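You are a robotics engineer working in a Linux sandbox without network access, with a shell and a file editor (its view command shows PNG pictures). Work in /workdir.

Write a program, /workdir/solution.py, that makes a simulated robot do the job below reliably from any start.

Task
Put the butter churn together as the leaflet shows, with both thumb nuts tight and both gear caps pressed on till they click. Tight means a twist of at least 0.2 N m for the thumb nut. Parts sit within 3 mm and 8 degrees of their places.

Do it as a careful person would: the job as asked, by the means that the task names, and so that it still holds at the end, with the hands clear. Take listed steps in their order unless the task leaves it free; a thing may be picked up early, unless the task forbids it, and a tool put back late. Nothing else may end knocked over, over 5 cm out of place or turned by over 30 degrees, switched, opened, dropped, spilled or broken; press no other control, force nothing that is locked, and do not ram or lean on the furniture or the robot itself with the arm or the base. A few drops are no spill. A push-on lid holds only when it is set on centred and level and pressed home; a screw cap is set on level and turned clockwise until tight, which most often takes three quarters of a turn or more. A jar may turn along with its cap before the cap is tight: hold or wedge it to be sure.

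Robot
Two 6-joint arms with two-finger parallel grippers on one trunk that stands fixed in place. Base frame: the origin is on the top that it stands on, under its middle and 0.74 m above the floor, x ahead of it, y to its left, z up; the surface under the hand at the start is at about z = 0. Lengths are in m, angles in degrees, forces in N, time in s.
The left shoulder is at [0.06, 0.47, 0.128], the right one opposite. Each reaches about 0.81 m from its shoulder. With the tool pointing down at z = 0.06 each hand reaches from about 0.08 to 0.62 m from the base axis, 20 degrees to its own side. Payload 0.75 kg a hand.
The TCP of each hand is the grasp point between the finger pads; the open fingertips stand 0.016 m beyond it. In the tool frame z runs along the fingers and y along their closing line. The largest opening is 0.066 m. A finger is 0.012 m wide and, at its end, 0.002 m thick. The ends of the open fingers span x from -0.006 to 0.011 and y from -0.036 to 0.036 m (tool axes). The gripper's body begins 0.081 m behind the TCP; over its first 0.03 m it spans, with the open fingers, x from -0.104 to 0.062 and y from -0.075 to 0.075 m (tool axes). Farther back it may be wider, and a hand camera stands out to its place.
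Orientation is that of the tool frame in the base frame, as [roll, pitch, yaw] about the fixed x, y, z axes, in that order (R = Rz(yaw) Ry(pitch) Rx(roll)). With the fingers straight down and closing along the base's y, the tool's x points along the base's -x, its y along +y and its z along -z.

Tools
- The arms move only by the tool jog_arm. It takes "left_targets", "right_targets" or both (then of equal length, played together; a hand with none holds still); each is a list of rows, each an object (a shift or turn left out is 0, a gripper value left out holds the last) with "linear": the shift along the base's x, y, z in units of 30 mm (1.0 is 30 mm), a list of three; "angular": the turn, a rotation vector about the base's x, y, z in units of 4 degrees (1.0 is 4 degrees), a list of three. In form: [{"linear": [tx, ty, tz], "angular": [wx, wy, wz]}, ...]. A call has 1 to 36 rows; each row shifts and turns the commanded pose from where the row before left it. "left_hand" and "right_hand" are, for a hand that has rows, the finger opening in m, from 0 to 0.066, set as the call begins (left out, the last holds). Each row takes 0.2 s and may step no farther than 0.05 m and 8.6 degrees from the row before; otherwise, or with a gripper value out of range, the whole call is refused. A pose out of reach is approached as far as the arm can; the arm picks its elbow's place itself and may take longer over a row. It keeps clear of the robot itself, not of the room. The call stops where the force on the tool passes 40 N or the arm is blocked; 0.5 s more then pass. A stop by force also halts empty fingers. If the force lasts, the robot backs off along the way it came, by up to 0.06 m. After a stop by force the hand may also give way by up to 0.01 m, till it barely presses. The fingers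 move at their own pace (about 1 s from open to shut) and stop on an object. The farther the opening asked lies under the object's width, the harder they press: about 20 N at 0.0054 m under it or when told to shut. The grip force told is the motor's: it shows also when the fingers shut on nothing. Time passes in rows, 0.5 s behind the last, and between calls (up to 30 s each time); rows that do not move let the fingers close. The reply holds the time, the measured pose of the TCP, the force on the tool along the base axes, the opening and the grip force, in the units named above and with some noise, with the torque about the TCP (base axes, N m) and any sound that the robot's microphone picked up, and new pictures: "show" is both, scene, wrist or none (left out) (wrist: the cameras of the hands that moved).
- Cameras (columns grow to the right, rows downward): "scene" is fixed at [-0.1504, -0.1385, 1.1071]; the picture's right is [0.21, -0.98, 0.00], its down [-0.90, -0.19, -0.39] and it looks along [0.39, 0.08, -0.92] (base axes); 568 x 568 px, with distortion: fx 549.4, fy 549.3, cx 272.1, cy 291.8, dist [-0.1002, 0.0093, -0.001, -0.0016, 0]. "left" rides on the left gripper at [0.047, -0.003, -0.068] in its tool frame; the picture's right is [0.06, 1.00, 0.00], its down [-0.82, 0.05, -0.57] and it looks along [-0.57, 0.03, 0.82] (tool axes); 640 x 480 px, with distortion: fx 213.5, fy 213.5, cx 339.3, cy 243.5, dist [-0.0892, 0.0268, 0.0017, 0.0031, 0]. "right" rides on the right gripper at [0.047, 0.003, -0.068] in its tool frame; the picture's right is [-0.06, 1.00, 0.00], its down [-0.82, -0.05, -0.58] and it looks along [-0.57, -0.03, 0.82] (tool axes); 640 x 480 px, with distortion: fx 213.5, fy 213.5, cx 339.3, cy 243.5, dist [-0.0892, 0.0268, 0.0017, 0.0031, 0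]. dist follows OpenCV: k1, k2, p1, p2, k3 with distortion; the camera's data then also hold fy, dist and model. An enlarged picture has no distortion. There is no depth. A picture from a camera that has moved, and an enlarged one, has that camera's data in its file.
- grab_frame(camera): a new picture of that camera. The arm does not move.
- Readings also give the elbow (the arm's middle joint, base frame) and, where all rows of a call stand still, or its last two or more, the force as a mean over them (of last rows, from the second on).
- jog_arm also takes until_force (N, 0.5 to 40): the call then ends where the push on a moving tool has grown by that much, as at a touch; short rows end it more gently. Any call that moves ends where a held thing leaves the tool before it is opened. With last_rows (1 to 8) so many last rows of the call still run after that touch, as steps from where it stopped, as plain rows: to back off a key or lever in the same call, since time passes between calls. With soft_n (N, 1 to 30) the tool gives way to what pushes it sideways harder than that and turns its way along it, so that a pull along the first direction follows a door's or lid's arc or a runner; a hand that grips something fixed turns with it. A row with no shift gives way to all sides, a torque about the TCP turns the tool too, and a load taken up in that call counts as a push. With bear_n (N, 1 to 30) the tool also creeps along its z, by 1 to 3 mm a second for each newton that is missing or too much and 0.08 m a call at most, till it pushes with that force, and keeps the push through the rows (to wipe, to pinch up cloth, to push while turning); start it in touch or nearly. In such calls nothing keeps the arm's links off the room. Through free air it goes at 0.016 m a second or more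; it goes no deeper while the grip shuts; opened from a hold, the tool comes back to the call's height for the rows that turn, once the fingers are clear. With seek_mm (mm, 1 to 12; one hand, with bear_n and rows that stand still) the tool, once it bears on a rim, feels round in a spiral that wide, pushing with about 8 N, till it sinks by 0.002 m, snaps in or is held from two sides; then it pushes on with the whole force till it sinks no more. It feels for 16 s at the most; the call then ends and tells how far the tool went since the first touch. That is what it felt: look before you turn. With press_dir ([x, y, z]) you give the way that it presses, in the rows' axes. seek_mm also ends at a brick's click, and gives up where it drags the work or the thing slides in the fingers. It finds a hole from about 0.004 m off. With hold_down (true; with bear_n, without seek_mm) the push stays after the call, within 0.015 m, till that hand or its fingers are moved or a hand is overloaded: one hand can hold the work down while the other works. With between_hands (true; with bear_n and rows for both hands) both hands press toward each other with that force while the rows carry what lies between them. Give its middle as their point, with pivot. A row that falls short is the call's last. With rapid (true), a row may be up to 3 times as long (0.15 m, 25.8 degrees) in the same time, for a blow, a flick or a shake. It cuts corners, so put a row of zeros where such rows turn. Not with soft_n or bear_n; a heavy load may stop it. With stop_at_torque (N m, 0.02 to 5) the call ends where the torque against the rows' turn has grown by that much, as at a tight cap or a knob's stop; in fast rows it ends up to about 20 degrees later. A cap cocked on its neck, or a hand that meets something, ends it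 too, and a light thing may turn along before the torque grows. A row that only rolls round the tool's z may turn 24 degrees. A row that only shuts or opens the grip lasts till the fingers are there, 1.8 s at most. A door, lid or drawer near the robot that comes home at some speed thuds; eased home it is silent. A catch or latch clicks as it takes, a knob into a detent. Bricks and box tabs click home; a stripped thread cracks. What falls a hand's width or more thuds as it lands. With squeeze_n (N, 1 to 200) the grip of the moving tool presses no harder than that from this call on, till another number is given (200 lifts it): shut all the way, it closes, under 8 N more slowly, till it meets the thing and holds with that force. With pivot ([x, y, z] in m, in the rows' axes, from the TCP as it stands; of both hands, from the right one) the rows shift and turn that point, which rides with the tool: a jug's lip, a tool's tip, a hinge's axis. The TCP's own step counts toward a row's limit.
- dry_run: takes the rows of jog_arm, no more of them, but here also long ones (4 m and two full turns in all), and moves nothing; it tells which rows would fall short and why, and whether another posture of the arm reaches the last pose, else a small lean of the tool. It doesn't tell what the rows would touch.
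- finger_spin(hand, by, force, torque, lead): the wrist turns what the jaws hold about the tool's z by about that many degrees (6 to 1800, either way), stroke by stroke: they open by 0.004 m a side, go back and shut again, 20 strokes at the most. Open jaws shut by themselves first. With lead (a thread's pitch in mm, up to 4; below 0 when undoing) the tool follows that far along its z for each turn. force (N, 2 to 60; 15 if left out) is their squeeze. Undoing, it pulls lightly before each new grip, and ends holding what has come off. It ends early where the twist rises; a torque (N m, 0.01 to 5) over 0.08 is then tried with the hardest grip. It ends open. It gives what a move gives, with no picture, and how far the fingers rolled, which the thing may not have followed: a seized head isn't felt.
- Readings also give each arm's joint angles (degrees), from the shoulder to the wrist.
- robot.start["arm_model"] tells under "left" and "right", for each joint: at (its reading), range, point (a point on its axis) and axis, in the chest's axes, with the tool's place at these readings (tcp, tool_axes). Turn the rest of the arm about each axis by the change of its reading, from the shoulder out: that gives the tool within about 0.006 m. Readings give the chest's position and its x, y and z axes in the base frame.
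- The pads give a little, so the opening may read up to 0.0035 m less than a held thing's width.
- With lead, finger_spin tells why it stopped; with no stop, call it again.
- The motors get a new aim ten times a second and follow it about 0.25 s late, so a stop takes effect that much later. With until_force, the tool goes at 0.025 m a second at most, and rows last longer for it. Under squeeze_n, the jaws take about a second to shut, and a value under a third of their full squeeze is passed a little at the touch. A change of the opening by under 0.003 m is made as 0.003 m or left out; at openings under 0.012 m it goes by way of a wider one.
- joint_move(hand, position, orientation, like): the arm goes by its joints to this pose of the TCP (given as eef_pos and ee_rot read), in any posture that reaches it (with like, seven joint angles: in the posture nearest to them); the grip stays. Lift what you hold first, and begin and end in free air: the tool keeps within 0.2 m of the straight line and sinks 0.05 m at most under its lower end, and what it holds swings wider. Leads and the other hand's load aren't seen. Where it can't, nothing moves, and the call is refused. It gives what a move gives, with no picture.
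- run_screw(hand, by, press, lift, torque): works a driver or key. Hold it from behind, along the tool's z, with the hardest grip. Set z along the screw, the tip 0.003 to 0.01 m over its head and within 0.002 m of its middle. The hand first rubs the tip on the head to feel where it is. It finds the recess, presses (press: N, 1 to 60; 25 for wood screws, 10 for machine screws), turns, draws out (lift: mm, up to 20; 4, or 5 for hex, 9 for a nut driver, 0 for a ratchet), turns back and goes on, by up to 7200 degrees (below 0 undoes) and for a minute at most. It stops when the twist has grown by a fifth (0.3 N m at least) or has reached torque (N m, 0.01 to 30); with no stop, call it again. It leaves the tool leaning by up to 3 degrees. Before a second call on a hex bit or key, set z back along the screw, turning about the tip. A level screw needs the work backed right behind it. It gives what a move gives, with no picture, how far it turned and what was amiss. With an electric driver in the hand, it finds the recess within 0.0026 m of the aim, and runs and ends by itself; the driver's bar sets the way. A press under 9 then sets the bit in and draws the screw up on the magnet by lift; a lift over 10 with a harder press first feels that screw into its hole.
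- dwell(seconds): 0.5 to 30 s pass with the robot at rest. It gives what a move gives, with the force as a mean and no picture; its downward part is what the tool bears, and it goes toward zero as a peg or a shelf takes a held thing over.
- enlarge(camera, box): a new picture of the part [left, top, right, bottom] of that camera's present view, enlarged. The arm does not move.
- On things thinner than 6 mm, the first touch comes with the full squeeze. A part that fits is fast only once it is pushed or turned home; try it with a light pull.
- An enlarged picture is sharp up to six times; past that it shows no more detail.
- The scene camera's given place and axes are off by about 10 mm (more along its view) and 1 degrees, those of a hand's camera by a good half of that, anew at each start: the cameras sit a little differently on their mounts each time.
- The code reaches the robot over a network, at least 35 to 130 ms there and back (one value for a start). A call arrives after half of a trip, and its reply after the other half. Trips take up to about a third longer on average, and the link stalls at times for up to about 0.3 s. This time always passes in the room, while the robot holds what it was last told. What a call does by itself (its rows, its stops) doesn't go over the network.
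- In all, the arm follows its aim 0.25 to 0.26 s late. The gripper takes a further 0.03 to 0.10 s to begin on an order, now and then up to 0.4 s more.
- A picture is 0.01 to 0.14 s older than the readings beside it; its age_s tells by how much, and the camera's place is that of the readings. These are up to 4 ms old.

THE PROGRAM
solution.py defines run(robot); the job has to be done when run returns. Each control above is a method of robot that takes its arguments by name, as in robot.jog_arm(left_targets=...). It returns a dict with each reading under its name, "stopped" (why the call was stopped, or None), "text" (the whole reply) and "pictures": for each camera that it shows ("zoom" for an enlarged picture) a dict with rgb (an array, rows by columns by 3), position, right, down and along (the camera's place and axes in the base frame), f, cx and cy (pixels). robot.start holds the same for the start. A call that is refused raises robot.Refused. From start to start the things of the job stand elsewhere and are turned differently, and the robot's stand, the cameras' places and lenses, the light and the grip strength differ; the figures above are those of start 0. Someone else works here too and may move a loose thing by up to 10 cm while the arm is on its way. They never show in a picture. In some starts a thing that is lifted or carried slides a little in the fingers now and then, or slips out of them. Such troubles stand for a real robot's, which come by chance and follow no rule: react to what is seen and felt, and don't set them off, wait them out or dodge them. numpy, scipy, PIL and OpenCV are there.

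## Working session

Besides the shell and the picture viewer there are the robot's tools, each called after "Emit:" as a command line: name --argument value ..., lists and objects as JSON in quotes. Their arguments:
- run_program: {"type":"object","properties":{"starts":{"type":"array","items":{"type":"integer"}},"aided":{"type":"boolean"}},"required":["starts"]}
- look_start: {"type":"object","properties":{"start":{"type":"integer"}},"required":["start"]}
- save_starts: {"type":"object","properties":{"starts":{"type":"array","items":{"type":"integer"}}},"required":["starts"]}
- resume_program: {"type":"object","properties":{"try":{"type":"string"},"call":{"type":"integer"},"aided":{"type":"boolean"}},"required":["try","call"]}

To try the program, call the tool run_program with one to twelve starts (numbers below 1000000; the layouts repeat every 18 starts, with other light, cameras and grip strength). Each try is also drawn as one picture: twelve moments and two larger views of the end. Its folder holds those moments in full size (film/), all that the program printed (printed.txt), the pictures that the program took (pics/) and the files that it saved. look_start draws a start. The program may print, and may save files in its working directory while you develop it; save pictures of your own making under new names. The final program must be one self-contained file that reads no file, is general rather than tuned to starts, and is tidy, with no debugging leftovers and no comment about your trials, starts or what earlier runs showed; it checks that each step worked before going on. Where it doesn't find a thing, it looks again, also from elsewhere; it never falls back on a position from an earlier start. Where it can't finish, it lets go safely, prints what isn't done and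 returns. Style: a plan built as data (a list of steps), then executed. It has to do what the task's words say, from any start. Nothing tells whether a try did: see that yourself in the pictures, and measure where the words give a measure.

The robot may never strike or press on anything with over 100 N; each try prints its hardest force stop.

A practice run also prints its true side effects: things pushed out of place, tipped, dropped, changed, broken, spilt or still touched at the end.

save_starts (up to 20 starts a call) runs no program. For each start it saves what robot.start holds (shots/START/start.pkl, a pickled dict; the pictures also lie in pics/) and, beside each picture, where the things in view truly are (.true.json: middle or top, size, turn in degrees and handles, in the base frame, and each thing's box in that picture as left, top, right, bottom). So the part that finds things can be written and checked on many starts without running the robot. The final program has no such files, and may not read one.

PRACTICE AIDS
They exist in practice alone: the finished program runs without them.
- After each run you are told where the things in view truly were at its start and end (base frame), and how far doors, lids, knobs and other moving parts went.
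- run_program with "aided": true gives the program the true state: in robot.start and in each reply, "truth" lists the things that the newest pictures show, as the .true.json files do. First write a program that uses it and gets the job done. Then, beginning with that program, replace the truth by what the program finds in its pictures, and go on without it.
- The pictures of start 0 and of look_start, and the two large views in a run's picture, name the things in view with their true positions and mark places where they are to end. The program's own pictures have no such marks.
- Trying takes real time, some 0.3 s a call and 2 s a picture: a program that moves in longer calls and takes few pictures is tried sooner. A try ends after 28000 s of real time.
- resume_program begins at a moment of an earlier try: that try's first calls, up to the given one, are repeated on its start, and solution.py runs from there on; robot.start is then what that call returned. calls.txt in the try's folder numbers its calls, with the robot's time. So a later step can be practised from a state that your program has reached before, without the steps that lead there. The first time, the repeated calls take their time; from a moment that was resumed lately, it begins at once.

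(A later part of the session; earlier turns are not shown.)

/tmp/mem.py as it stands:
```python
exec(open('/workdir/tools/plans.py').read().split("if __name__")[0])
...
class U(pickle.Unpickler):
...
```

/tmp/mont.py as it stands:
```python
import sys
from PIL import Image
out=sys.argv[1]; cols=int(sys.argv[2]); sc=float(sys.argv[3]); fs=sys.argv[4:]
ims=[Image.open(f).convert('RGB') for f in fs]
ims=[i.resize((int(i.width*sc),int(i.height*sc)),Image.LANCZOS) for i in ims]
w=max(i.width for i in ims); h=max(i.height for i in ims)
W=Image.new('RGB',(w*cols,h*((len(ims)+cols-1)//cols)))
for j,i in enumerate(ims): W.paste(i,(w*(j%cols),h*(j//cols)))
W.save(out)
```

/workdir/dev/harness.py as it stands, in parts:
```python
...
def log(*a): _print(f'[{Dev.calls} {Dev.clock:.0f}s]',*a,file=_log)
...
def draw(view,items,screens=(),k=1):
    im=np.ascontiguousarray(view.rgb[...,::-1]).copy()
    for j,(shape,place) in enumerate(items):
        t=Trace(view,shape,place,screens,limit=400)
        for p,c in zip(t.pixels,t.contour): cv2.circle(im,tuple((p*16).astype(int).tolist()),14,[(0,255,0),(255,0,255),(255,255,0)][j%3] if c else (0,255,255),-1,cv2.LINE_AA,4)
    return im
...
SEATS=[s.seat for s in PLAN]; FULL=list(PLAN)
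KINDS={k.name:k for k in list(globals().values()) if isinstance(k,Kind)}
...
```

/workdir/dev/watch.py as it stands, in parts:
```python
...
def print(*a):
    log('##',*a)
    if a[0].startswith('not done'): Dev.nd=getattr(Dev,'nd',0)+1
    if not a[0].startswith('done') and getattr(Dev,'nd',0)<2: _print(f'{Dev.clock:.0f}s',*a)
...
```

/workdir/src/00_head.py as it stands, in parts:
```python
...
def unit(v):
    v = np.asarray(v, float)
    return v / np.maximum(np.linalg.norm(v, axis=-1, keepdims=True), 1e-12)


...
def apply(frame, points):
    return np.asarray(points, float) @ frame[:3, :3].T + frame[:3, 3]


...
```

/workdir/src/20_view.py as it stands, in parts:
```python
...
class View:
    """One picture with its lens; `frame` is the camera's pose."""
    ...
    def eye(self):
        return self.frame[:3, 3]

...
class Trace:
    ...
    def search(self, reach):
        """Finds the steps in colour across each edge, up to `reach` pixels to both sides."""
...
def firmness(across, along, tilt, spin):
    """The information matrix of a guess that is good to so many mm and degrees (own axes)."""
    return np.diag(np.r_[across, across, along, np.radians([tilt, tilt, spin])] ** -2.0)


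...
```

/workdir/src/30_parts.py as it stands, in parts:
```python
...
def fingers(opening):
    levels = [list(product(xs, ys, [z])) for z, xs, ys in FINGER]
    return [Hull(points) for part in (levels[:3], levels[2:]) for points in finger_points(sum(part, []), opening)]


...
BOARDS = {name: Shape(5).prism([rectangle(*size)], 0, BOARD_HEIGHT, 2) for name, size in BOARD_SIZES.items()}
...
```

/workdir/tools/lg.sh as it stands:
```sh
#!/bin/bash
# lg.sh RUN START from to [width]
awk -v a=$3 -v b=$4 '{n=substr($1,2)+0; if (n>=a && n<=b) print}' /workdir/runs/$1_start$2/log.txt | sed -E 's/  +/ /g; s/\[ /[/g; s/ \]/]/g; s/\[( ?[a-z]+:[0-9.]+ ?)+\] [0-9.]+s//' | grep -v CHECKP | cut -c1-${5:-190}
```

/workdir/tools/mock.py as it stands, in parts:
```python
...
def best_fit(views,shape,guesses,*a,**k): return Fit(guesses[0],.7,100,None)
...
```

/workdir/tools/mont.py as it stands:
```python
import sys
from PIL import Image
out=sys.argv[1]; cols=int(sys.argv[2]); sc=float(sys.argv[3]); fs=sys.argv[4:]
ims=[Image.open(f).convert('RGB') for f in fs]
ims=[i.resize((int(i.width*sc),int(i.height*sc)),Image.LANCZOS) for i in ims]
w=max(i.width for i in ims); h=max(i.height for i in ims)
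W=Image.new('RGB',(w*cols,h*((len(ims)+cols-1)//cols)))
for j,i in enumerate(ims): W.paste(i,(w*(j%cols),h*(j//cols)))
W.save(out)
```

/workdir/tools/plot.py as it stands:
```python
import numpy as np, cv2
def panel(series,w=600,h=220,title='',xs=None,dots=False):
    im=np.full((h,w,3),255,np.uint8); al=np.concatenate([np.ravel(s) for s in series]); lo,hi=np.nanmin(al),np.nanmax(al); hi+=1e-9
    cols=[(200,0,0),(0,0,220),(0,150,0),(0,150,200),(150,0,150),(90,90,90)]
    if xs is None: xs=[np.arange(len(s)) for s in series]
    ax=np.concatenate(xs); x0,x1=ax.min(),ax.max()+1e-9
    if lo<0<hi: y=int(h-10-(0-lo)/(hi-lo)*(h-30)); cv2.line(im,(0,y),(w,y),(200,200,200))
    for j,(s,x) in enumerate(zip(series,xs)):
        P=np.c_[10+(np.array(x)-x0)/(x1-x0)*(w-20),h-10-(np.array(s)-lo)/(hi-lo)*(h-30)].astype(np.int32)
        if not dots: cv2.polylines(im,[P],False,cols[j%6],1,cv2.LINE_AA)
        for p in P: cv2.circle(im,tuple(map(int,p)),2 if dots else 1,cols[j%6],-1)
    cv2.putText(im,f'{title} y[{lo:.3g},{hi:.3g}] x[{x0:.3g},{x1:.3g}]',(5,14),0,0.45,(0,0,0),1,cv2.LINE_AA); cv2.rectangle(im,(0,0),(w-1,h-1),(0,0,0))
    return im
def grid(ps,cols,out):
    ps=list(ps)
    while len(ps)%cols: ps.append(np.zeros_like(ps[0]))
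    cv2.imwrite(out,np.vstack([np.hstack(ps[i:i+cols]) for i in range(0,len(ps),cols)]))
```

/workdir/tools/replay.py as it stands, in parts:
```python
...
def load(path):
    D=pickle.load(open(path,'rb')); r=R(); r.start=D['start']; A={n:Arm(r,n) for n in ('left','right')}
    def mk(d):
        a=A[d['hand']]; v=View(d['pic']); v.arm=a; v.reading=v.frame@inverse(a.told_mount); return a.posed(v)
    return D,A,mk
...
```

View /tmp/m.jpg

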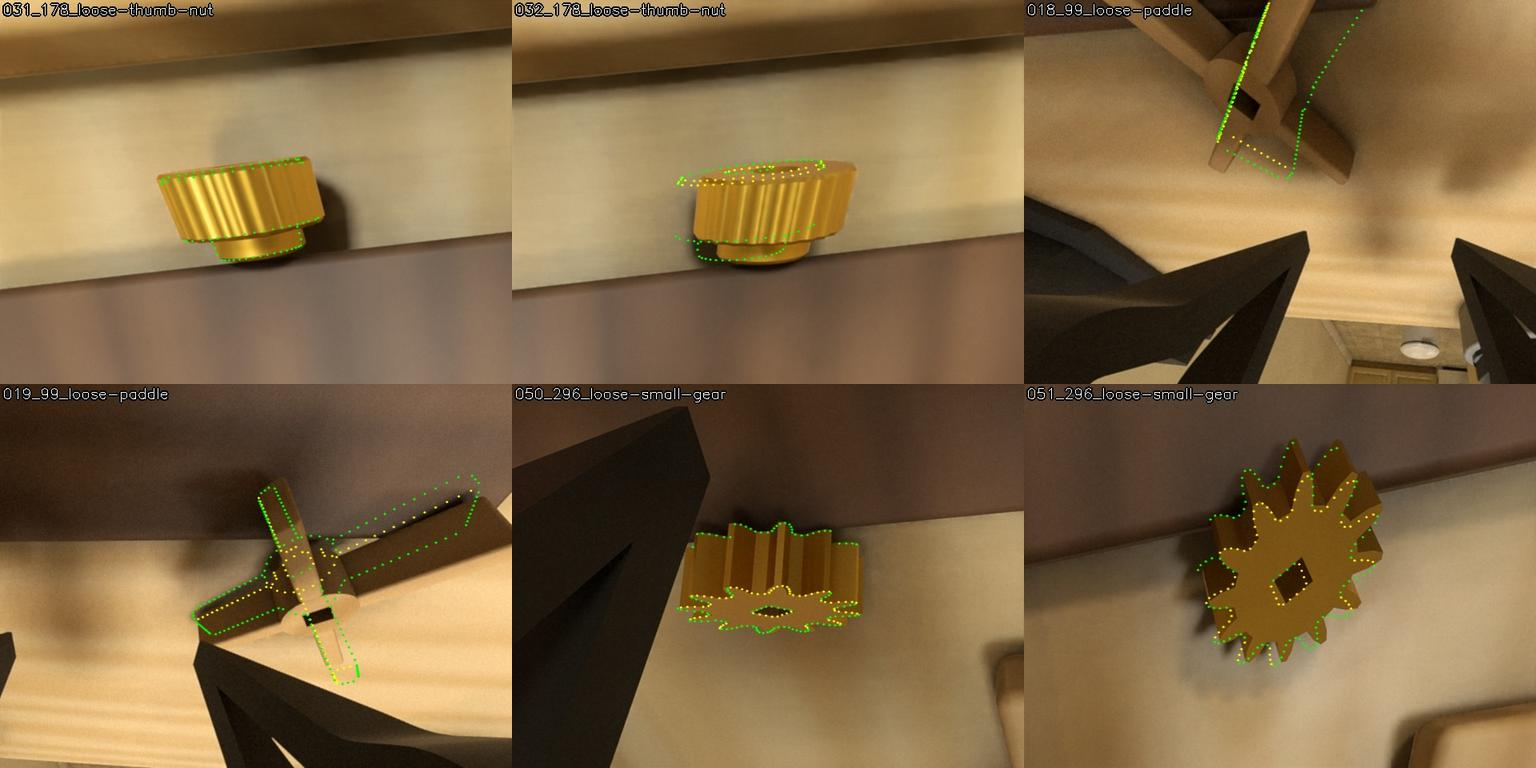

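```bash
cd /workdir; sed -n '176,188p;346,353p' runs/025_start14/calls.txt | cut -c1-260; ls runs/025_start14 runs/025_start14/film | head -40; echo; tools/lg.sh 025 8 0 100000 200 | grep -i "fitted shaft\|INSPECT\|WIGG\|##\|STEP" | head -60
```

```text
176 242.1 s jog_arm
177 243.3 s jog_arm
178 244.7 s jog_arm
179 250.6 s jog_arm
180 251.7 s jog_arm
181 253.5 s jog_arm
182 253.6 s grab_frame
183 255.1 s jog_arm
184 255.2 s grab_frame
185 257.6 s jog_arm
186 259.9 s jog_arm
187 261.1 s jog_arm
188 261.3 s grab_frame
346 492.8 s jog_arm
347 494.7 s jog_arm
348 494.8 s grab_frame
349 496.3 s jog_arm
350 496.4 s grab_frame
351 498.8 s jog_arm
352 501.2 s jog_arm
runs/025_start14:
calls.txt
chart1.png
chart3.png
chart4.png
dbg
film
film.png
log.txt
pics
printed.txt
solution.py
state_0.pkl
state_4.pkl
state_9.pkl
survey1.pkl
survey3.pkl
survey4.pkl

runs/025_start14/film:
00_0s.png
01_26s.png
02_78s.png
03_101s.png
04_119s.png
05_152s.png
06_182s.png
07_225s.png
08_265s.png
09_359s.png
10_423s.png
11_501s.png

[33 40s] STEP 0 stand the shaft in the jar's bearing
[95 138s] fit fitted shaft s=0.64 n=522 d= [-0.6 -0.1 1. -0.1 -0.2 2.] at [319.8 -35.5 28.2] yaw -88 tilt 0.2
[95 138s] INSPECT shaft height 1.0 miss [-0.1 0.6 1.] TRUE [318. -39. 91.] foot 26 yaw -178 tilt 0 TRUE [318. -40. 72.] foot 0 yaw -90 tilt 0
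[95 138s] ## done: stand the shaft in the jar's bearing
[95 138s] STEP 4 set the lid onto the posts
[156 205s] INSPECT lid height -0.2 miss [-0.4 -1. -0.2] TRUE [319. -41. 137.] foot 118 yaw -90 tilt 0 TRUE [318. -40. 72.] foot 0 yaw -90 tilt 0
[156 205s] ## done: set the lid onto the posts
[156 205s] STEP 9 slide the bushing into the lid
[181 246s] fit fitted shaft s=0.68 n=164 d= [0.2 -0.2 0. -0.1 -0. 0.] at [320.3 -34.9 27.7] yaw -88 tilt 0.0
[214 274s] INSPECT bushing height 1.8 miss [-0.2 -0.2 1.8] TRUE [318. -39. 126.] foot 119 yaw -29 tilt 0 TRUE [318. -40. 72.] foot 0 yaw -90 tilt 0
[214 274s] ## done: slide the bushing into the lid
[214 274s] STEP 10 set the small gear onto the shaft
[252 314s] fit fitted shaft s=0.55 n=111 d= [0. 0.1 0.1 0.1 0.1 0.6] at [317.3 -33. 27.3] yaw -87 tilt 0.1
[288 350s] WIGGLE 7: off [-0.3 -1. 12.2] F [0.9 0. 4.9] rot [0.7 -0.3 -0.7] open 32.5 behind 8.3
[289 354s] WIGGLE 14: off [0.1 -1.2 12.2] F [-1.9 -3.4 2.2] rot [0.5 -0.3 -0.5] open 32.5 behind 8.3
[305 370s] WIGGLE 7: off [0.6 0.9 12.3] F [0.5 0.2 9.7] rot [1. -0.5 -0.7] open 32.5 behind 7.5
[306 375s] WIGGLE 14: off [-0.6 -0.3 11.9] F [-0.6 -1.2 5.3] rot [0.8 -0.2 -0.8] open 32.5 behind 7.1
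[331 396s] INSPECT small gear height -0.3 miss [-0. -1.8 -0.3] TRUE [318. -39. 140.] foot 134 yaw -148 tilt 1 TRUE [318. -40. 72.] foot 0 yaw -90 tilt 0
[331 396s] ## done: set the small gear onto the shaft
[331 396s] STEP 11 set the crank wheel onto the lid's axle
[396 475s] INSPECT crank wheel height -2.9 miss [-0.5 -0.6 -2.9] TRUE [373. -41. 158.] foot 135 yaw -92 tilt 0 TRUE [318. -40. 72.] foot 0 yaw -90 tilt 0
[396 475s] ## done: set the crank wheel onto the lid's axle
[396 475s] STEP 12 set a gear cap onto the shaft
[422 520s] fit fitted shaft s=0.56 n=38 d= [-0. 0. 0.1 -0.1 -0.1 1.6] at [320.5 -34.9 27.8] yaw -86 tilt 0.2
[451 548s] INSPECT gear cap height 0.7 miss [-0.4 -1.2 0.7] TRUE [318. -39. 156.] foot 149 yaw -158 tilt 0 TRUE [318. -40. 72.] foot 0 yaw -90 tilt 0
[451 548s] ## done: set a gear cap onto the shaft
[451 548s] STEP 13 press the shaft's cap home
[478 583s] INSPECT gear cap height 0.5 miss [-0.3 -1.3 0.5] TRUE [318. -40. 155.] foot 148 yaw -158 tilt 0 TRUE [318. -40. 72.] foot 0 yaw -90 tilt 0
[478 583s] ## done: press the shaft's cap home
[478 583s] STEP 14 set the other gear cap onto the axle
[483 594s] ## setback (set the other gear cap onto the axle): no hand can bring the gear cap to its place
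[483 594s] STEP 14 set the other gear cap onto the axle
[488 616s] ## setback (set the other gear cap onto the axle): the gear cap is not where it was seen
[518 653s] STEP 14 set the other gear cap onto the axle
[524 687s] ## setback (set the other gear cap onto the axle): the gear cap is not where it was seen
[525 691s] ## not done: set the other gear cap onto the axle
[525 691s] ## not done: press the axle's cap home
```

```bash
cd /workdir; tools/lg.sh 025 0 0 100000 200 | grep -i "fitted shaft\|INSPECT\|WIGG\|##" | head -60;  tools/lg.sh 025 12 0 100000 200 | grep -i "fitted shaft\|INSPECT\|WIGG\|##" | head -60
```

```text
[114 153s] fit fitted shaft s=0.55 n=521 d= [-0.2 0.7 0.4 0.5 -0.2 -11.8] at [275.2 1.6 26.4] yaw -92 tilt 0.6
[114 153s] INSPECT shaft height 0.4 miss [0.6 0.3 0.4] TRUE [270. 3. 91.] foot 26 yaw 179 tilt 0 TRUE [270. 2. 72.] foot 0 yaw -81 tilt 0
[114 153s] ## done: stand the shaft in the jar's bearing
[177 224s] INSPECT lid height 0.6 miss [0.1 -1.8 0.6] TRUE [271. 1. 137.] foot 118 yaw -81 tilt 0 TRUE [270. 2. 72.] foot 0 yaw -81 tilt 0
[177 224s] ## done: set the lid onto the posts
[226 282s] INSPECT thumb nut height 6.3 miss [-0.4 -0.7 6.3] TRUE [258. 79. 139.] foot 132 yaw -128 tilt 0 TRUE [270. 2. 72.] foot 0 yaw -81 tilt 0
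[226 282s] ## done: set a thumb nut onto the left post
[233 300s] INSPECT thumb nut height 6.4 miss [-0.3 -0.5 6.4] TRUE [258. 79. 139.] foot 132 yaw -128 tilt 0 TRUE [270. 2. 72.] foot 0 yaw -81 tilt 0
[356 489s] INSPECT thumb nut height 0.2 miss [-0.4 -0.2 0.2] TRUE [258. 80. 133.] foot 126 yaw -149 tilt 0 TRUE [270. 3. 72.] foot 0 yaw -81 tilt 0
[356 489s] ## done: tighten the left thumb nut
[386 525s] fit fitted shaft s=0.66 n=164 d= [0.2 0.2 0.5 0.2 -0.2 1.3] at [274.5 2.3 25.4] yaw -92 tilt 0.2
[420 554s] INSPECT bushing height 2.4 miss [-0.6 -0.2 2.4] TRUE [270. 3. 126.] foot 119 yaw 68 tilt 0 TRUE [270. 3. 72.] foot 0 yaw -81 tilt 0
[420 554s] ## done: slide the bushing into the lid
[460 597s] fit fitted shaft s=0.68 n=106 d= [-0.1 -0. 0.8 -0.1 0.1 0.6] at [274.6 0.9 26.9] yaw -91 tilt 0.2
[497 630s] INSPECT small gear height -0.1 miss [-0.1 -0.2 -0.1] TRUE [270. 3. 140.] foot 134 yaw -1 tilt 1 TRUE [270. 3. 72.] foot 0 yaw -81 tilt 0
[497 630s] ## done: set the small gear onto the shaft
[566 708s] INSPECT crank wheel height -0.3 miss [0.4 0.4 -0.3] TRUE [325. 10. 158.] foot 135 yaw -79 tilt 0 TRUE [270. 3. 72.] foot 0 yaw -81 tilt 0
[566 708s] ## done: set the crank wheel onto the lid's axle
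[591 747s] fit fitted shaft s=0.60 n=72 d= [0. 0.1 0. 0.2 -0.1 -0.2] at [274.2 3.2 26.6] yaw -92 tilt 0.3
[622 774s] INSPECT gear cap height -0.1 miss [-0.3 -0.8 -0.1] TRUE [270. 3. 155.] foot 148 yaw -65 tilt 0 TRUE [270. 3. 72.] foot 0 yaw -81 tilt 0
[622 774s] ## done: set a gear cap onto the shaft
[647 807s] INSPECT gear cap height -0.2 miss [-0.2 -0.9 -0.2] TRUE [270. 3. 155.] foot 148 yaw -65 tilt 0 TRUE [270. 3. 72.] foot 0 yaw -81 tilt 0
[647 807s] ## done: press the shaft's cap home
[696 867s] INSPECT gear cap height 1.0 miss [0.2 -0.2 1.] TRUE [325. 10. 156.] foot 149 yaw 159 tilt 0 TRUE [270. 3. 72.] foot 0 yaw -81 tilt 0
[696 867s] ## done: set the other gear cap onto the axle
[725 906s] INSPECT gear cap height 0.8 miss [0.2 -0.3 0.8] TRUE [325. 10. 155.] foot 148 yaw 158 tilt 0 TRUE [270. 3. 72.] foot 0 yaw -81 tilt 0
[725 906s] ## done: press the axle's cap home
[101 136s] fit fitted shaft s=0.62 n=526 d= [-0.1 0.7 0.6 -0.1 -0. -0.6] at [272.6 10.3 27.5] yaw -0 tilt 0.1
[101 136s] INSPECT shaft height 0.6 miss [-0.1 0.7 0.6] TRUE [268. 11. 91.] foot 26 yaw -90 tilt 0 TRUE [268. 10. 72.] foot 0 yaw -90 tilt 0
[101 136s] ## done: stand the shaft in the jar's bearing
[168 209s] INSPECT lid height 0.7 miss [-0.3 -1.2 0.7] TRUE [269. 9. 137.] foot 118 yaw -90 tilt 0 TRUE [268. 10. 72.] foot 0 yaw -90 tilt 0
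[168 209s] ## done: set the lid onto the posts
[194 254s] fit fitted shaft s=0.68 n=171 d= [-0.1 -0.2 0.5 -0. -0. 0.2] at [272.9 10.4 26.6] yaw 0 tilt 0.1
[232 284s] INSPECT bushing height 0.3 miss [-0.2 -0.1 0.3] TRUE [268. 10. 126.] foot 119 yaw -45 tilt 0 TRUE [268. 10. 72.] foot 0 yaw -90 tilt 0
[232 284s] ## done: slide the bushing into the lid
[254 317s] ## setback (set the small gear onto the shaft): a part slipped out of the right hand
[312 411s] fit fitted shaft s=0.66 n=122 d= [-0.2 0. 0.3 0. -0.1 -0.1] at [272.7 8.6 26.8] yaw 1 tilt 0.1
[361 450s] INSPECT small gear height 0.8 miss [0.5 -0.6 0.8] TRUE [268. 10. 140.] foot 134 yaw 91 tilt 1 TRUE [268. 10. 72.] foot 0 yaw -90 tilt 0
[361 450s] ## done: set the small gear onto the shaft
[411 513s] INSPECT crank wheel height 0.3 miss [-0.3 -0.2 0.3] TRUE [324. 8. 158.] foot 135 yaw -90 tilt 0 TRUE [268. 10. 72.] foot 0 yaw -90 tilt 0
[411 513s] ## done: set the crank wheel onto the lid's axle
[439 576s] fit fitted shaft s=0.73 n=57 d= [-0. -0. 0.4 0.3 0. 1.4] at [272.5 9. 26.7] yaw 1 tilt 0.3
[471 606s] INSPECT gear cap height 0.3 miss [-0. -0.2 0.3] TRUE [268. 10. 155.] foot 148 yaw -47 tilt 0 TRUE [268. 10. 72.] foot 0 yaw -90 tilt 0
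[471 606s] ## done: set a gear cap onto the shaft
[508 653s] INSPECT gear cap height 0.4 miss [-0. -0.2 0.4] TRUE [268. 10. 155.] foot 148 yaw -47 tilt 0 TRUE [268. 10. 72.] foot 0 yaw -90 tilt 0
[508 653s] ## done: press the shaft's cap home
[559 714s] INSPECT gear cap height 1.6 miss [-0.4 -0.1 1.6] TRUE [322. 10. 156.] foot 149 yaw 102 tilt 0 TRUE [268. 10. 72.] foot 0 yaw -90 tilt 0
[559 714s] ## done: set the other gear cap onto the axle
[586 750s] INSPECT gear cap height 0.5 miss [0.4 -0.4 0.5] TRUE [324. 8. 155.] foot 148 yaw 102 tilt 0 TRUE [268. 10. 72.] foot 0 yaw -90 tilt 0
[586 750s] ## done: press the axle's cap home
```

```bash
cd /workdir; tools/lg.sh 025 8 214 331 230 | grep -v "approach\|sink" | head -40; ls runs/025_start8/dbg | grep jpg | grep -i gear; python3 tools/mont.py /tmp/m.jpg 3 0.8 $(ls runs/025_start8/dbg/*loose-small-gear.jpg | head -2) $(ls runs/025_start8/dbg/*load-small-gear.jpg | head -2) $(ls runs/025_start8/dbg/*fitted-small-gear.jpg | head -2)
```

```text
[214 274s] fit churn churn s=0.39 n=655 d= [-0.4 0.1 -1.4 -0. 0. -0.2] at [320.7 -34.8 -0.8] yaw -90 tilt 0.0
[214 274s] fit fitted bushing s=0.75 n=203 d= [-0.1 -0.3 1.8 0. -0.1 0.1] at [320.4 -34.5 120.3] yaw -27 tilt 0.1
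[214 274s] INSPECT bushing height 1.8 miss [-0.2 -0.2 1.8] TRUE [318. -39. 126.] foot 119 yaw -29 tilt 0 TRUE [318. -40. 72.] foot 0 yaw -90 tilt 0
[214 274s] ## done: slide the bushing into the lid
[214 274s] STEP 10 set the small gear onto the shaft
[221 274s] WAY small gear [84. -285. 4.] right cost 10.4 jaws 50 pick az 98 slant 3 slack 26 | end az -13 slant 0 slack 13 at [321. -34. 135.] 0.5s
[228 290s] loose small gear s=0.56 n=326 d= [3.4 2.1 2.2 -2.7 0.9 60.5] mid [85.7 -281.2 6.] yaw 83 tilt 0 TRUE [85. -289. 6.] foot 0 yaw -67 tilt 0 
[234 290s] WAY small gear [86. -281. 6.] right cost 8.3 jaws 50 pick az 98 slant 0 slack 28 | end az 17 slant 0 slack 13 at [321. -34. 135.] 0.4s
[245 302s] load small gear s=0.62 n=151 d= [-0.2 0.7 1.4 -0.1 0.4 0.] mid [85.4 -282.2 6.8] yaw -7 tilt 0 open 32.5 grip 33.5 TRUE [85. -289. 6.] foot 0 yaw -67 tilt 0 
[248 308s] load small gear s=0.68 n=151 d= [0. -0.1 0.1 0.1 -0.1 -0.] mid [318.7 -28. 184.2] yaw -88 tilt 2 open 32.5 grip 33.0 TRUE [318. -34. 182.] foot 176 yaw -148 tilt 1 
[252 314s] fit churn churn s=0.35 n=511 d= [-1.6 -3.2 0.9 0. 0. 0.] at [317.6 -33.3 0.2] yaw -90 tilt 0.0
[252 314s] fit churn churn s=0.35 n=510 d= [-0.4 -3.5 1. -0. 0. 20.] at [317.5 -33.3 0.2] yaw -90 tilt 0.0
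[252 314s] fit fitted shaft s=0.55 n=111 d= [0. 0.1 0.1 0.1 0.1 0.6] at [317.3 -33. 27.3] yaw -87 tilt 0.1
[254 319s] load small gear s=0.69 n=151 d= [-0. -0.1 -0.1 -0.1 -0. 0.] mid [319.4 -35.2 192.1] yaw -87 tilt 0 open 32.5 grip 32.7 TRUE [319. -41. 191.] foot 184 yaw -148 tilt 1 
[288 350s] WIGGLE 7: off [-0.3 -1. 12.2] F [0.9 0. 4.9] rot [0.7 -0.3 -0.7] open 32.5 behind 8.3
[289 354s] WIGGLE 14: off [0.1 -1.2 12.2] F [-1.9 -3.4 2.2] rot [0.5 -0.3 -0.5] open 32.5 behind 8.3
[292 356s] load small gear s=0.70 n=151 d= [0. -0. 0.1 0.2 -0.1 -0.] mid [316.2 -34.5 165.4] yaw -87 tilt 0 open 32.5 grip 33.2 TRUE [316. -40. 164.] foot 157 yaw -148 tilt 0 
[305 370s] WIGGLE 7: off [0.6 0.9 12.3] F [0.5 0.2 9.7] rot [1. -0.5 -0.7] open 32.5 behind 7.5
[306 375s] WIGGLE 14: off [-0.6 -0.3 11.9] F [-0.6 -1.2 5.3] rot [0.8 -0.2 -0.8] open 32.5 behind 7.1
[309 376s] load small gear s=0.72 n=151 d= [-0. 0. -0. 0. -0. 0.] mid [315.8 -34.5 161.3] yaw -88 tilt 0 open 32.5 grip 32.8 TRUE [316. -40. 160.] foot 153 yaw -148 tilt 1 
[331 396s] fit churn churn s=0.43 n=723 d= [0.1 0.3 0.5 0. 0. 0.6] at [317.8 -33.4 0.6] yaw -89 tilt 0.0
[331 396s] fit fitted small gear s=0.50 n=287 d= [1.8 -0.1 -0.3 -0.3 -0.5 -0.6] at [317.4 -34.9 136.] yaw -87 tilt 0.6
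[331 396s] INSPECT small gear height -0.3 miss [-0. -1.8 -0.3] TRUE [318. -39. 140.] foot 134 yaw -148 tilt 1 TRUE [318. -40. 72.] foot 0 yaw -90 tilt 0
[331 396s] ## done: set the small gear onto the shaft
[331 396s] STEP 11 set the crank wheel onto the lid's axle
[331 396s] WAY crank wheel [193. -215. 29.] right cost 10.0 jaws 34 pick az 82 slant 7 slack 37 | end az -164 slant 0 slack 10 at [372. -33. 137.] 0.5s
045_228_loose-small-gear.jpg
046_228_loose-small-gear.jpg
047_245_load-small-gear.jpg
048_248_load-small-gear.jpg
055_254_load-small-gear.jpg
056_292_load-small-gear.jpg
057_309_load-small-gear.jpg
061_331_fitted-small-gear.jpg
062_331_fitted-small-gear.jpg
077_402_loose-gear-cap.jpg
078_402_loose-gear-cap.jpg
079_415_load-gear-cap.jpg
080_418_load-gear-cap.jpg
087_424_load-gear-cap.jpg
091_451_fitted-gear-cap.jpg
092_451_fitted-gear-cap.jpg
096_478_fitted-gear-cap.jpg
097_478_fitted-gear-cap.jpg
098_483_loose-gear-cap.jpg
099_483_loose-gear-cap.jpg
100_488_loose-gear-cap.jpg
101_488_loose-gear-cap.jpg
105_524_loose-gear-cap.jpg
106_524_loose-gear-cap.jpg
```

View /tmp/m.jpg

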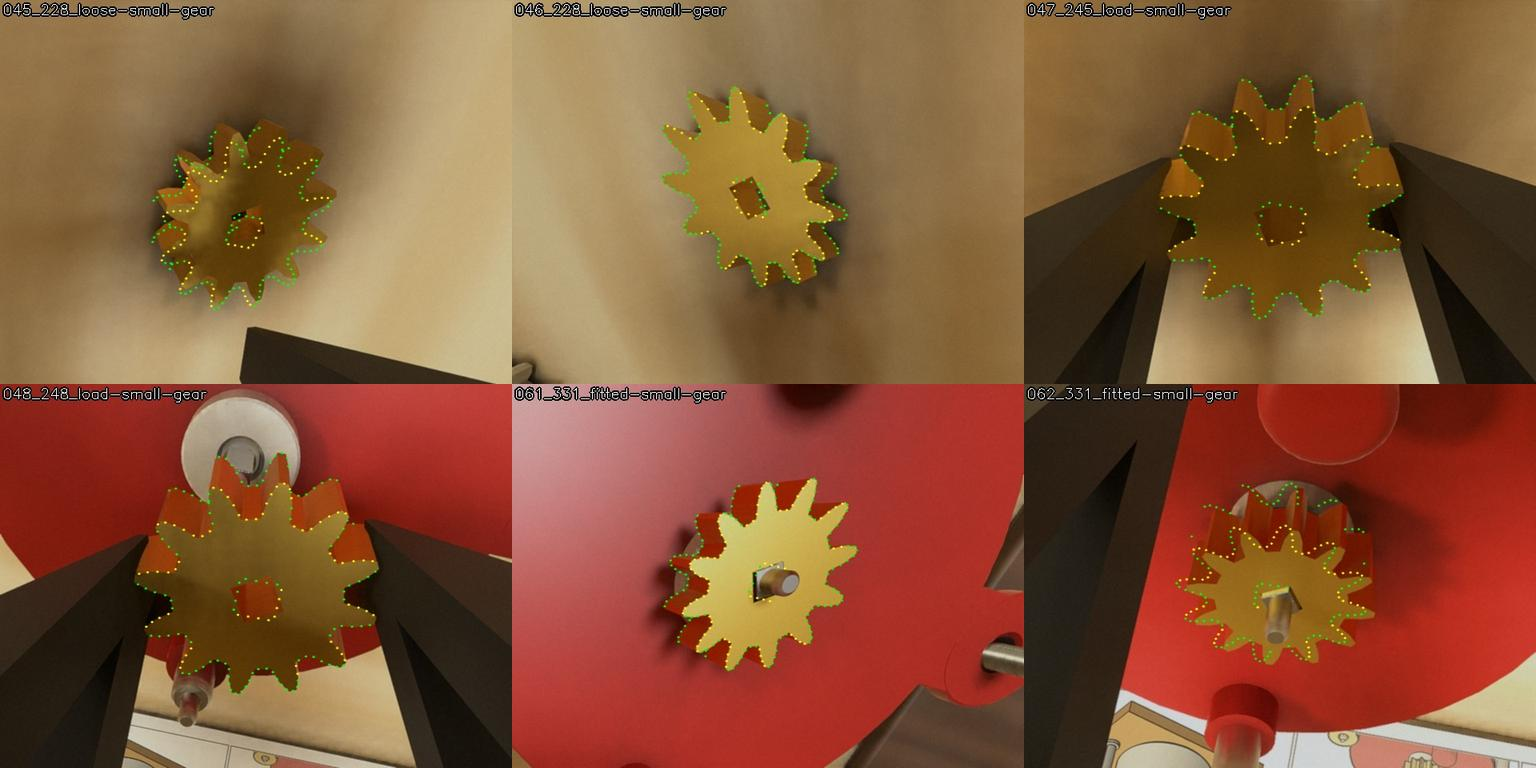

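```bash
cd /workdir; cat tools/lib.py; cat tools/replay.py | head -40; cat /tmp/mem.py | head -30; cat tools/ed.py; grep calib runs/025_start8/log.txt; grep fingers runs/025_start8/log.txt | head; nproc
```

```text
import glob, pickle, sys, json, os
sys.path.insert(0,'/workdir/tools')
from plot import *
for f in sorted(glob.glob('/workdir/src/*.py')): exec(compile(open(f).read(),f,'exec'))
np.set_printoptions(precision=2,suppress=True,linewidth=200)
def draw(view,items,screens=(),im=None,k=1):
    if im is None: im=cv2.resize(view.rgb[...,::-1].copy(),None,fx=k,fy=k,interpolation=cv2.INTER_CUBIC)
    for j,(shape,place) in enumerate(items):
        t=Trace(view,shape,place,screens,limit=3000)
        for p,w,c in zip(t.pixels,t.weight,t.contour):
            cv2.circle(im,tuple(((p+0.5)*k*16-8).astype(int).tolist()),14,[(0,255,0),(255,0,255),(255,255,0)][j%3] if c else (0,255,255),-1,cv2.LINE_AA,4)
    return im
def label(im,s): cv2.putText(im,s,(3,14),0,0.5,(0,0,0),3); cv2.putText(im,s,(3,14),0,0.5,(255,255,255),1); return im
def crop(im,c,w,h,out=None):
    u,v=int(c[0]-w/2),int(c[1]-h/2); M=np.float32([[1,0,-u],[0,1,-v]]); im=cv2.warpAffine(im,M,(int(w),int(h)))
    return im if out is None else cv2.resize(im,out,interpolation=cv2.INTER_AREA if out[0]<w else cv2.INTER_CUBIC)
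exec(open('/workdir/tools/lib.py').read())
import time
class R: pass
def load(path):
    D=pickle.load(open(path,'rb')); r=R(); r.start=D['start']; A={n:Arm(r,n) for n in ('left','right')}
    def mk(d):
        a=A[d['hand']]; v=View(d['pic']); v.arm=a; v.reading=v.frame@inverse(a.told_mount); return a.posed(v)
    return D,A,mk
def calibrated(path,verbose=False):
    D,A,mk=load(path)
    for n,a in A.items():
        ms=[]
        for d in [d for d in D['out'] if d['tag']=='finger' and d['hand']==n]:
            a.picture=lambda *x,d=d: mk(d); f=locate_camera(a); ms.append(a.mount)
            if verbose: print('  ',n,'finger score %.2f'%f.score,difference(a.told_mount,a.mount)*[1,1,1,57.3,57.3,57.3])
        del a.picture
    V={}
    for tag in ('raw','zoom'):
        V[tag]=[mk(d) for d in D['out'] if d['tag']==tag]
        for v in V[tag]: v.cover(fingers(66),v.tool)
    t=time.time(); boards,score=calibrate(list(A.values()),V['raw'])
    for v in V['zoom']: v.arm.posed(v)
    if verbose:
        print('  score %.2f t %.1f'%(score,time.time()-t))
        for n,a in A.items(): print('  ',n,'off',a.offsets,'flange',difference(np.eye(4),a.flange)*[1,1,1,57.3,57.3,57.3])
        for n,b in boards.items():
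            t=[x for x in D['start']['truth'] if x['name']==n]
            if t: print('  ',n,b[:2,3]-np.array(t[0]['centre'][:2])*1e3,'%.1f'%(heading(b)-t[0]['yaw']))
    return D,A,V,boards
exec(open('/workdir/tools/plans.py').read().split("if __name__")[0])
import resource
rss('import')
class U(pickle.Unpickler):
    def persistent_load(s,k): return R() if k=='R' else KINDS[k[1:]] if k[0]=='K' else SEATS[int(k[1:])] if k[0]=='S' else globals()[k[1:]]
scene,views,wanted=U(open('/workdir/runs/024_start14/survey1.pkl','rb')).load()
rss('loaded')
calibrate(scene.arms,views); rss('calib')
for n in ('find_stand','tones','find_leaflet','find_parts'): _wrap(n,lambda *a,n=n,**k:rss(n))
study(scene,views,wanted); rss('study')
scene.surveys=2; scene.things=scene.things[:1]; study(scene,views,wanted); rss('study2')
def sub(f,a,b):
    s=open(f).read(); assert s.count(a)>=1,(f,a); open(f,'w').write(s.replace(a,b,1))
def span(f,a,b,new):
    s=open(f).read(); i=s.index(a); j=s.index(b,i) if b else len(s); open(f,'w').write(s[:i]+new+s[j:])
[33 40s]   calib 0.67 [array([-0.3,  0.2, -0.1,  2.2,  0.4,  1.8]), array([-2.3, -0.5, -0. ,  7. ,  0.4, -0.3])] 3s
[518 653s]   calib 0.80 [array([-0.5,  0.6, -0.5,  2.1,  0.6,  1.8]), array([-2. , -0.1, -0.3,  7.2,  0.5,  0.3])] 3s
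[3 8s]   fingers left 0.96
[18 22s]   fingers right 0.95
2
```

```bash
cd /workdir; cat > tools/pairs.py <<'EOF'
exec(open('/workdir/tools/plans.py').read().split("if __name__")[0])
import re
def loadview(f):
    d=pickle.load(open(f,'rb')); p=d['pic']; rgb=cv2.imdecode(p['png'],1)
    v=View(dict(rgb=rgb,f=p['f'],fy=p['fy'],cx=p['cx'],cy=p['cy'],dist=p['dist'],right=X,down=Y,along=Z),d['frame']); v.tool=d['tool']
    v.screens=[(g,v.tool) for g in fingers(round(d['opening']))] if d['tool'] is not None else []
    v.places=d['places']; v.file=f; return v
def groups(pattern):
    out={}
    for f in sorted(glob.glob(pattern)):
        run=f.split('/')[-3]; n,call,tag=os.path.basename(f)[:-4].split('_',2); out.setdefault((run,int(call),tag),[]).append(f)
    return out
def kind_of(tag): return KINDS[tag.split('-',1)[1].replace('-',' ')]
def logline(run,call,word):
    return next((l for l in open(f'/workdir/runs/{run}/log.txt') if l.startswith(f'[{call} ') and word in l),'')
def truth_from(line):
    m=re.search(r'TRUE \[([^\]]*)\] foot (\S+) yaw (\S+) tilt (\S+)',line)
    return m and (np.array(m[1].split(),float),float(m[2]),float(m[3]),float(m[4]))
EOF
cat > /tmp/skew.py <<'EOF'
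exec(open('/workdir/tools/pairs.py').read())
G={**groups('/workdir/runs/02[45]_*/dbg/*_loose-*.pkl'),**groups('/workdir/runs/02[45]_*/dbg/*_fitted-*.pkl')}
res={}
for (run,call,tag),fs in sorted(G.items()):
    if len(fs)!=2 or 'shaft' in tag: continue
    kind=kind_of(tag); V=[loadview(f) for f in fs]; P=V[0].places[0]
    F=[best_fit([v],kind.shape,[P],firmness(4,4,1,1),5) for v in V]
    if min(f.score for f in F)<0.5: continue
    M=[apply(f.place,kind.middle) for f in F]; rays=[unit(m-v.eye) for m,v in zip(M,V)]
    n=unit(np.cross(*rays)); base=V[1].eye-V[0].eye; n*=np.sign(np.cross(base,n)[2]); sk=(M[1]-M[0])@n
    A=sum(np.eye(3)-np.outer(r,r) for r in rays); p=np.linalg.solve(A,sum((np.eye(3)-np.outer(r,r))@m for r,m in zip(rays,M)))
    T=truth_from(logline(run,call,'loose' if 'loose' in tag else 'INSPECT'))
    res.setdefault(run,[]).append(f'{tag[0]}{tag[-3:]} {sk:+.1f}/{np.linalg.norm(base):.0f} z{p[2]-T[0][2]:+.0f}|{apply(P,kind.middle)[2]-T[0][2]:+.0f}' if T else '')
for k,v in res.items(): print(k,' '.join(v))
EOF
timeout 550 python3 /tmp/skew.py
```

```text
024_start3 llid -0.5/149 z+1|+1 flid -0.6/58 z+1|+3 lnut +0.4/110 z+0|+0 fnut -0.1/141 z+1|+1 fnut -0.1/138 z+1|+1 fnut -0.1/138 z+2|+2 lnut -0.1/100 z+0|+0 fnut +0.4/104 z+1|+1 fnut +0.2/105 z+1|+1
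024_start5 llid -0.1/112 z+1|+2 flid +0.2/54 z-0|+2 lnut +0.0/104 z-0|-0 fnut +0.1/138 z+0|+0 fnut -0.2/104 z+1|+1 fnut -0.0/138 z+0|+0 lnut -0.1/135 z+1|+1 fnut +0.3/112 z+1|+1 fnut -0.2/105 z+1|+1
025_start0 llid -0.1/118 z+1|+1 flid -0.1/37 z+3|+3 lnut +0.0/131 z+1|+1 fnut -0.4/118 z+1|+1 fnut -0.2/130 z+1|+1 fnut -0.7/96 z+1|+1 ling +0.2/134 z-0|-0 fing -0.2/143 z+1|+1 lear -0.5/115 z+0|+0 fear -0.2/116 z+2|+2 leel +0.3/93 z+1|+1 feel -0.5/139 z+1|+1 lcap +0.2/113 z+2|+2 fcap +0.6/147 z+1|+1 fcap +0.3/150 z+1|+1 lcap -0.6/133 z+2|+2 fcap -0.1/138 z+1|+1 fcap +0.1/144 z+1|+1
025_start12 llid -0.0/112 z+1|+1 flid -0.6/24 z+5|+3 ling -0.5/138 z+1|+1 fing +0.1/116 z+2|+2 lear +0.1/101 z+0|+0 lear +0.1/103 z+0|+0 fear -0.1/117 z+2|+2 leel +0.2/92 z+1|+1 feel -0.7/138 z+1|+2 lcap +0.4/126 z+2|+2 fcap -0.4/145 z+1|+1 fcap -0.1/143 z+1|+1 lcap -0.4/137 z+1|+1 fcap +0.0/118 z+1|+1 fcap -0.1/143 z+1|+1
025_start14 llid -0.1/109 z+1|+2 flid +0.3/144 z+1|+2 ling +0.5/118 z+1|+1 ling +0.1/122 z+1|+1 fing -0.1/134 z+1|+1 lear +0.1/145 z+1|+0
025_start15 llid +0.2/114 z+1|+1 ling +0.0/146 z+1|+1 fing +0.2/143 z+1|+1 lear +0.3/126 z+2|+2 fear -0.3/137 z+2|+2 leel +0.2/137 z+0|+0 feel -0.0/97 z+1|+1 lcap +0.1/104 z+2|+2 lcap +0.1/138 z+1|+1 fcap +0.3/138 z+1|+1 fcap +0.1/116 z+1|+1 lcap -0.2/105 z+2|+2 lcap -0.3/147 z+0|+3 lcap +0.3/139 z+1|+1 lcap +0.4/136 z+1|+1 lcap +0.0/38 z+2|+2
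025_start16 ldle -0.5/139 z+1|+0 lcer -0.1/135 z+1|+1 fcer +0.8/140 z+1|+1
025_start2 ldle +0.4/136 z-0|-0 llid -0.2/120 z-0|+1 flid -0.0/55 z+1|+2 ling +0.1/141 z-1|-1 fing +0.4/141 z+0|+0 lear -0.1/96 z+0|+0 fear -0.2/113 z+1|+1 lcap -0.4/107 z-0|-0 fcap +0.5/144 z+0|+0 fcap +0.3/119 z+0|+0
025_start4 llid -0.5/106 z+1|+2 flid -0.3/145 z+1|+2 lnut -0.1/97 z+1|+1 fnut -0.2/116 z+1|+1 fnut -0.4/128 z+1|+1 lnut -0.0/98 z+0|+0 fnut -0.2/143 z+1|+1 fnut -0.1/129 z+1|+1 fnut -0.4/131 z+1|+1
025_start7 llid -0.0/113 z+1|+2 llid -0.1/149 z+1|+1 flid -0.5/140 z+0|+1 lnut +0.3/99 z+0|-5 lnut -0.7/141 z+8|+8 lnut -0.5/137 z+0|+0 fnut +0.2/102 z-0|+0 fnut -0.6/134 z-0|-0
025_start8 llid -0.9/109 z+3|+3 flid -1.6/84 z+1|+2 ling -0.3/130 z+1|+1 fing -0.2/140 z+2|+2 lear -1.5/96 z-0|-0 fear -1.8/137 z+2|+2 leel -2.1/139 z+0|+0 feel -2.1/92 z+1|-0 lcap +0.7/102 z+2|+3 fcap +0.0/143 z+2|+2 fcap -0.3/120 z+2|+2 lcap -1.1/137 z+0|+1 lcap -1.1/139 z-1|-1
```

```bash
cd /workdir; cat >> tools/pairs.py <<'EOF'
class U(pickle.Unpickler):
    def persistent_load(s,k): return R() if k=='R' else KINDS[k[1:]] if k[0]=='K' else SEATS[int(k[1:])] if k[0]=='S' else globals()[k[1:]]
def loadsurvey(run,n): return U(open(f'/workdir/runs/{run}/survey{n}.pkl','rb')).load()
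EOF
grep -H calib runs/02[45]*/log.txt | sed -E 's/runs\///; s/log.txt//; s/array//g; s/ +/ /g' | cut -c1-150
cat > /tmp/c8.py <<'EOF'
exec(open('/workdir/tools/pairs.py').read())
scene,views,wanted=loadsurvey('025_start8',1)
ims=[]
for v in views:
    im=draw(v,[(BOARDS[n],p) for n,p in scene.boards.items()]); ims.append(im)
ims=ims[7:]+[ims[0]*0]*2
cv2.imwrite('/tmp/m.jpg',np.vstack([np.hstack(ims[i:i+3]) for i in (0,3,6)]))
EOF
python3 /tmp/c8.py
```

```text
024_start0/:[33 40s] calib 0.87 [([ 0.3, -0.4, 0. , -1.1, -1.1, -1.7]), ([-0.2, 0.3, -0.5, -0.2, -0.3, 2.3])] 37s
024_start1/:[33 40s] calib 0.85 [([-0.9, -0.2, 0.1, 1.8, -1.2, -1.2]), ([ 0.4, 0.2, -0.3, -2.3, 1.3, -0.2])] 2s
024_start12/:[33 39s] calib 0.89 [([ 1.1, -0.2, -0.1, -2.7, -0.7, 0.1]), ([ 0.9, 0.6, -0.9, -2.2, -0.9, -3.4])] 36s
024_start14/:[33 38s] calib 0.84 [([-1.1, 0.2, -0.7, 3. , -0.2, 0.4]), ([-0.1, -0.3, 0.1, 0.8, -1.1, 1.8])] 2s
024_start16/:[33 39s] calib 0.78 [([ 0.7, -0.1, -0.2, -1.7, -0.6, 0.1]), ([ 0.3, 0.3, -0.4, -0.6, -1.2, 1.9])] 2s
024_start2/:[33 38s] calib 0.87 [([ 0.8, 0.2, -0.1, -0. , 2.3, 5.3]), ([ 1.1, 0.1, -0.1, -1. , -1.5, -0.2])] 2s
024_start3/:[33 41s] calib 0.79 [([ 0.2, -0.2, -0.1, -1.3, 0.2, 0.6]), ([ 0.1, 0. , -0.1, -1.5, 1.8, 2.8])] 2s
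024_start4/:[33 40s] calib 0.88 [([ 0.4, -0.1, -0.3, -0.4, -2.1, 1.6]), ([ 0.5, -0.1, -0.2, -1. , -3.5, 1.6])] 35s
024_start5/:[33 39s] calib 0.86 [([ 0.6, 0.5, -0.8, -1. , 0.8, 2.8]), ([ 0.3, 0. , -0.2, -0.4, -0.4, -0.4])] 2s
024_start5/:[68 95s] calib 0.87 [([ 0.6, 0.5, -0.8, -1. , 0.8, 2.9]), ([ 0.4, -0. , -0.1, -0.5, -0.4, -0.3])] 2s
024_start7/:[33 39s] calib 0.79 [([ 1.3, -0.2, -0.2, -2.5, -0.2, -1.4]), ([ 1.1, -0.2, 0. , -2.3, -1.8, 0.4])] 2s
024_start8/:[33 40s] calib 0.69 [([-0.3, 0.2, -0.1, 2.2, 0.4, 1.8]), ([-2.3, -0.5, -0. , 7. , 0.5, -0.4])] 2s
025_start0/:[33 40s] calib 0.88 [([ 0.3, -0.4, 0. , -1.1, -1.1, -1.7]), ([-0.2, 0.3, -0.6, -0.2, -0.3, 2.3])] 3s
025_start1/:[33 40s] calib 0.84 [([-1. , -0.2, 0.2, 1.8, -1.2, -1.2]), ([ 0.4, 0.1, -0.3, -2.2, 1.3, -0.2])] 3s
025_start1/:[89 143s] calib 0.83 [([-0.9, -0.3, 0.2, 1.8, -1.2, -1.3]), ([ 0.4, 0.1, -0.3, -2.2, 1.3, -0.3])] 3s
025_start12/:[33 39s] calib 0.88 [([ 1.1, -0.2, -0.1, -2.7, -0.7, 0.1]), ([ 1. , 0.6, -1. , -2.3, -0.9, -3.3])] 3s
025_start12/:[286 354s] calib 0.84 [([ 1.1, 0. , -0.4, -2.7, -0.6, 0.1]), ([ 0.9, 0.7, -1. , -2.2, -0.9, -3.3])] 3s
025_start14/:[33 38s] calib 0.84 [([-1.2, 0.2, -0.6, 3. , -0.2, 0.4]), ([-0.1, -0.3, 0.2, 0.8, -1.2, 1.8])] 3s
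025_start14/:[215 294s] calib 0.83 [([-1.2, 0.1, -0.5, 3.1, -0.3, 0.3]), ([-0.2, -0.3, 0.1, 0.8, -1.1, 1.7])] 3s
025_start14/:[326 445s] calib 0.82 [([-1.1, 0.2, -0.6, 3. , -0.2, 0.4]), ([-0.2, -0.2, 0.1, 0.9, -1.1, 1.8])] 3s
025_start15/:[33 39s] calib 0.79 [([ 0.1, -0.2, 0.1, 0.6, 1.5, 0. ]), ([ 1.5, -0.2, 0.2, -3.8, 0.3, 0.6])] 3s
025_start16/:[33 39s] calib 0.73 [([ 0.9, -0.2, -0.1, -1.7, -0.7, 0.2]), ([ 0.3, 0.1, -0.3, -0.7, -1.3, 1.7])] 3s
025_start16/:[129 187s] calib 0.81 [([ 0.8, -0.1, -0.2, -1.7, -0.6, 0.2]), ([ 0.4, 0.3, -0.3, -0.6, -1.3, 2. ])] 3s
025_start16/:[315 410s] calib 0.74 [([ 0.7, -0.2, -0.1, -1.7, -0.7, 0.2]), ([ 0.4, 0.2, -0.4, -0.6, -1.2, 2.2])] 3s
025_start2/:[33 39s] calib 0.87 [([ 0.8, 0.2, -0.1, -0. , 2.3, 5.3]), ([ 1. , 0.1, -0.1, -1. , -1.5, -0.2])] 3s
025_start4/:[33 41s] calib 0.87 [([ 0.3, -0.1, -0.3, -0.4, -2.1, 1.6]), ([ 0.4, -0.1, -0.1, -1. , -3.5, 1.6])] 3s
025_start7/:[33 39s] calib 0.79 [([ 1.3, -0.2, -0.2, -2.5, -0.2, -1.4]), ([ 1.1, -0.2, 0.1, -2.3, -1.9, 0.4])] 3s
025_start7/:[111 153s] calib 0.82 [([ 1.4, -0.2, -0.2, -2.6, -0.2, -1.4]), ([ 1.1, -0.2, 0. , -2.3, -1.8, 0.4])] 3s
025_start7/:[208 293s] calib 0.86 [([ 1.2, -0.3, -0.1, -2.5, -0.4, -1.5]), ([ 1.1, -0.1, -0.1, -2.3, -1.8, 0.4])] 3s
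025_start7/:[244 367s] calib 0.84 [([ 1.3, -0.2, -0.2, -2.5, -0.2, -1.4]), ([ 1.1, -0.1, -0. , -2.3, -1.8, 0.4])] 3s
025_start7/:[436 667s] calib 0.85 [([ 1.4, -0.2, -0.2, -2.6, -0.2, -1.3]), ([ 1.1, -0.1, -0. , -2.2, -1.8, 0.3])] 3s
025_start8/:[33 40s] calib 0.67 [([-0.3, 0.2, -0.1, 2.2, 0.4, 1.8]), ([-2.3, -0.5, -0. , 7. , 0.4, -0.3])] 3s
025_start8/:[518 653s] calib 0.80 [([-0.5, 0.6, -0.5, 2.1, 0.6, 1.8]), ([-2. , -0.1, -0.3, 7.2, 0.5, 0.3])] 3s
```

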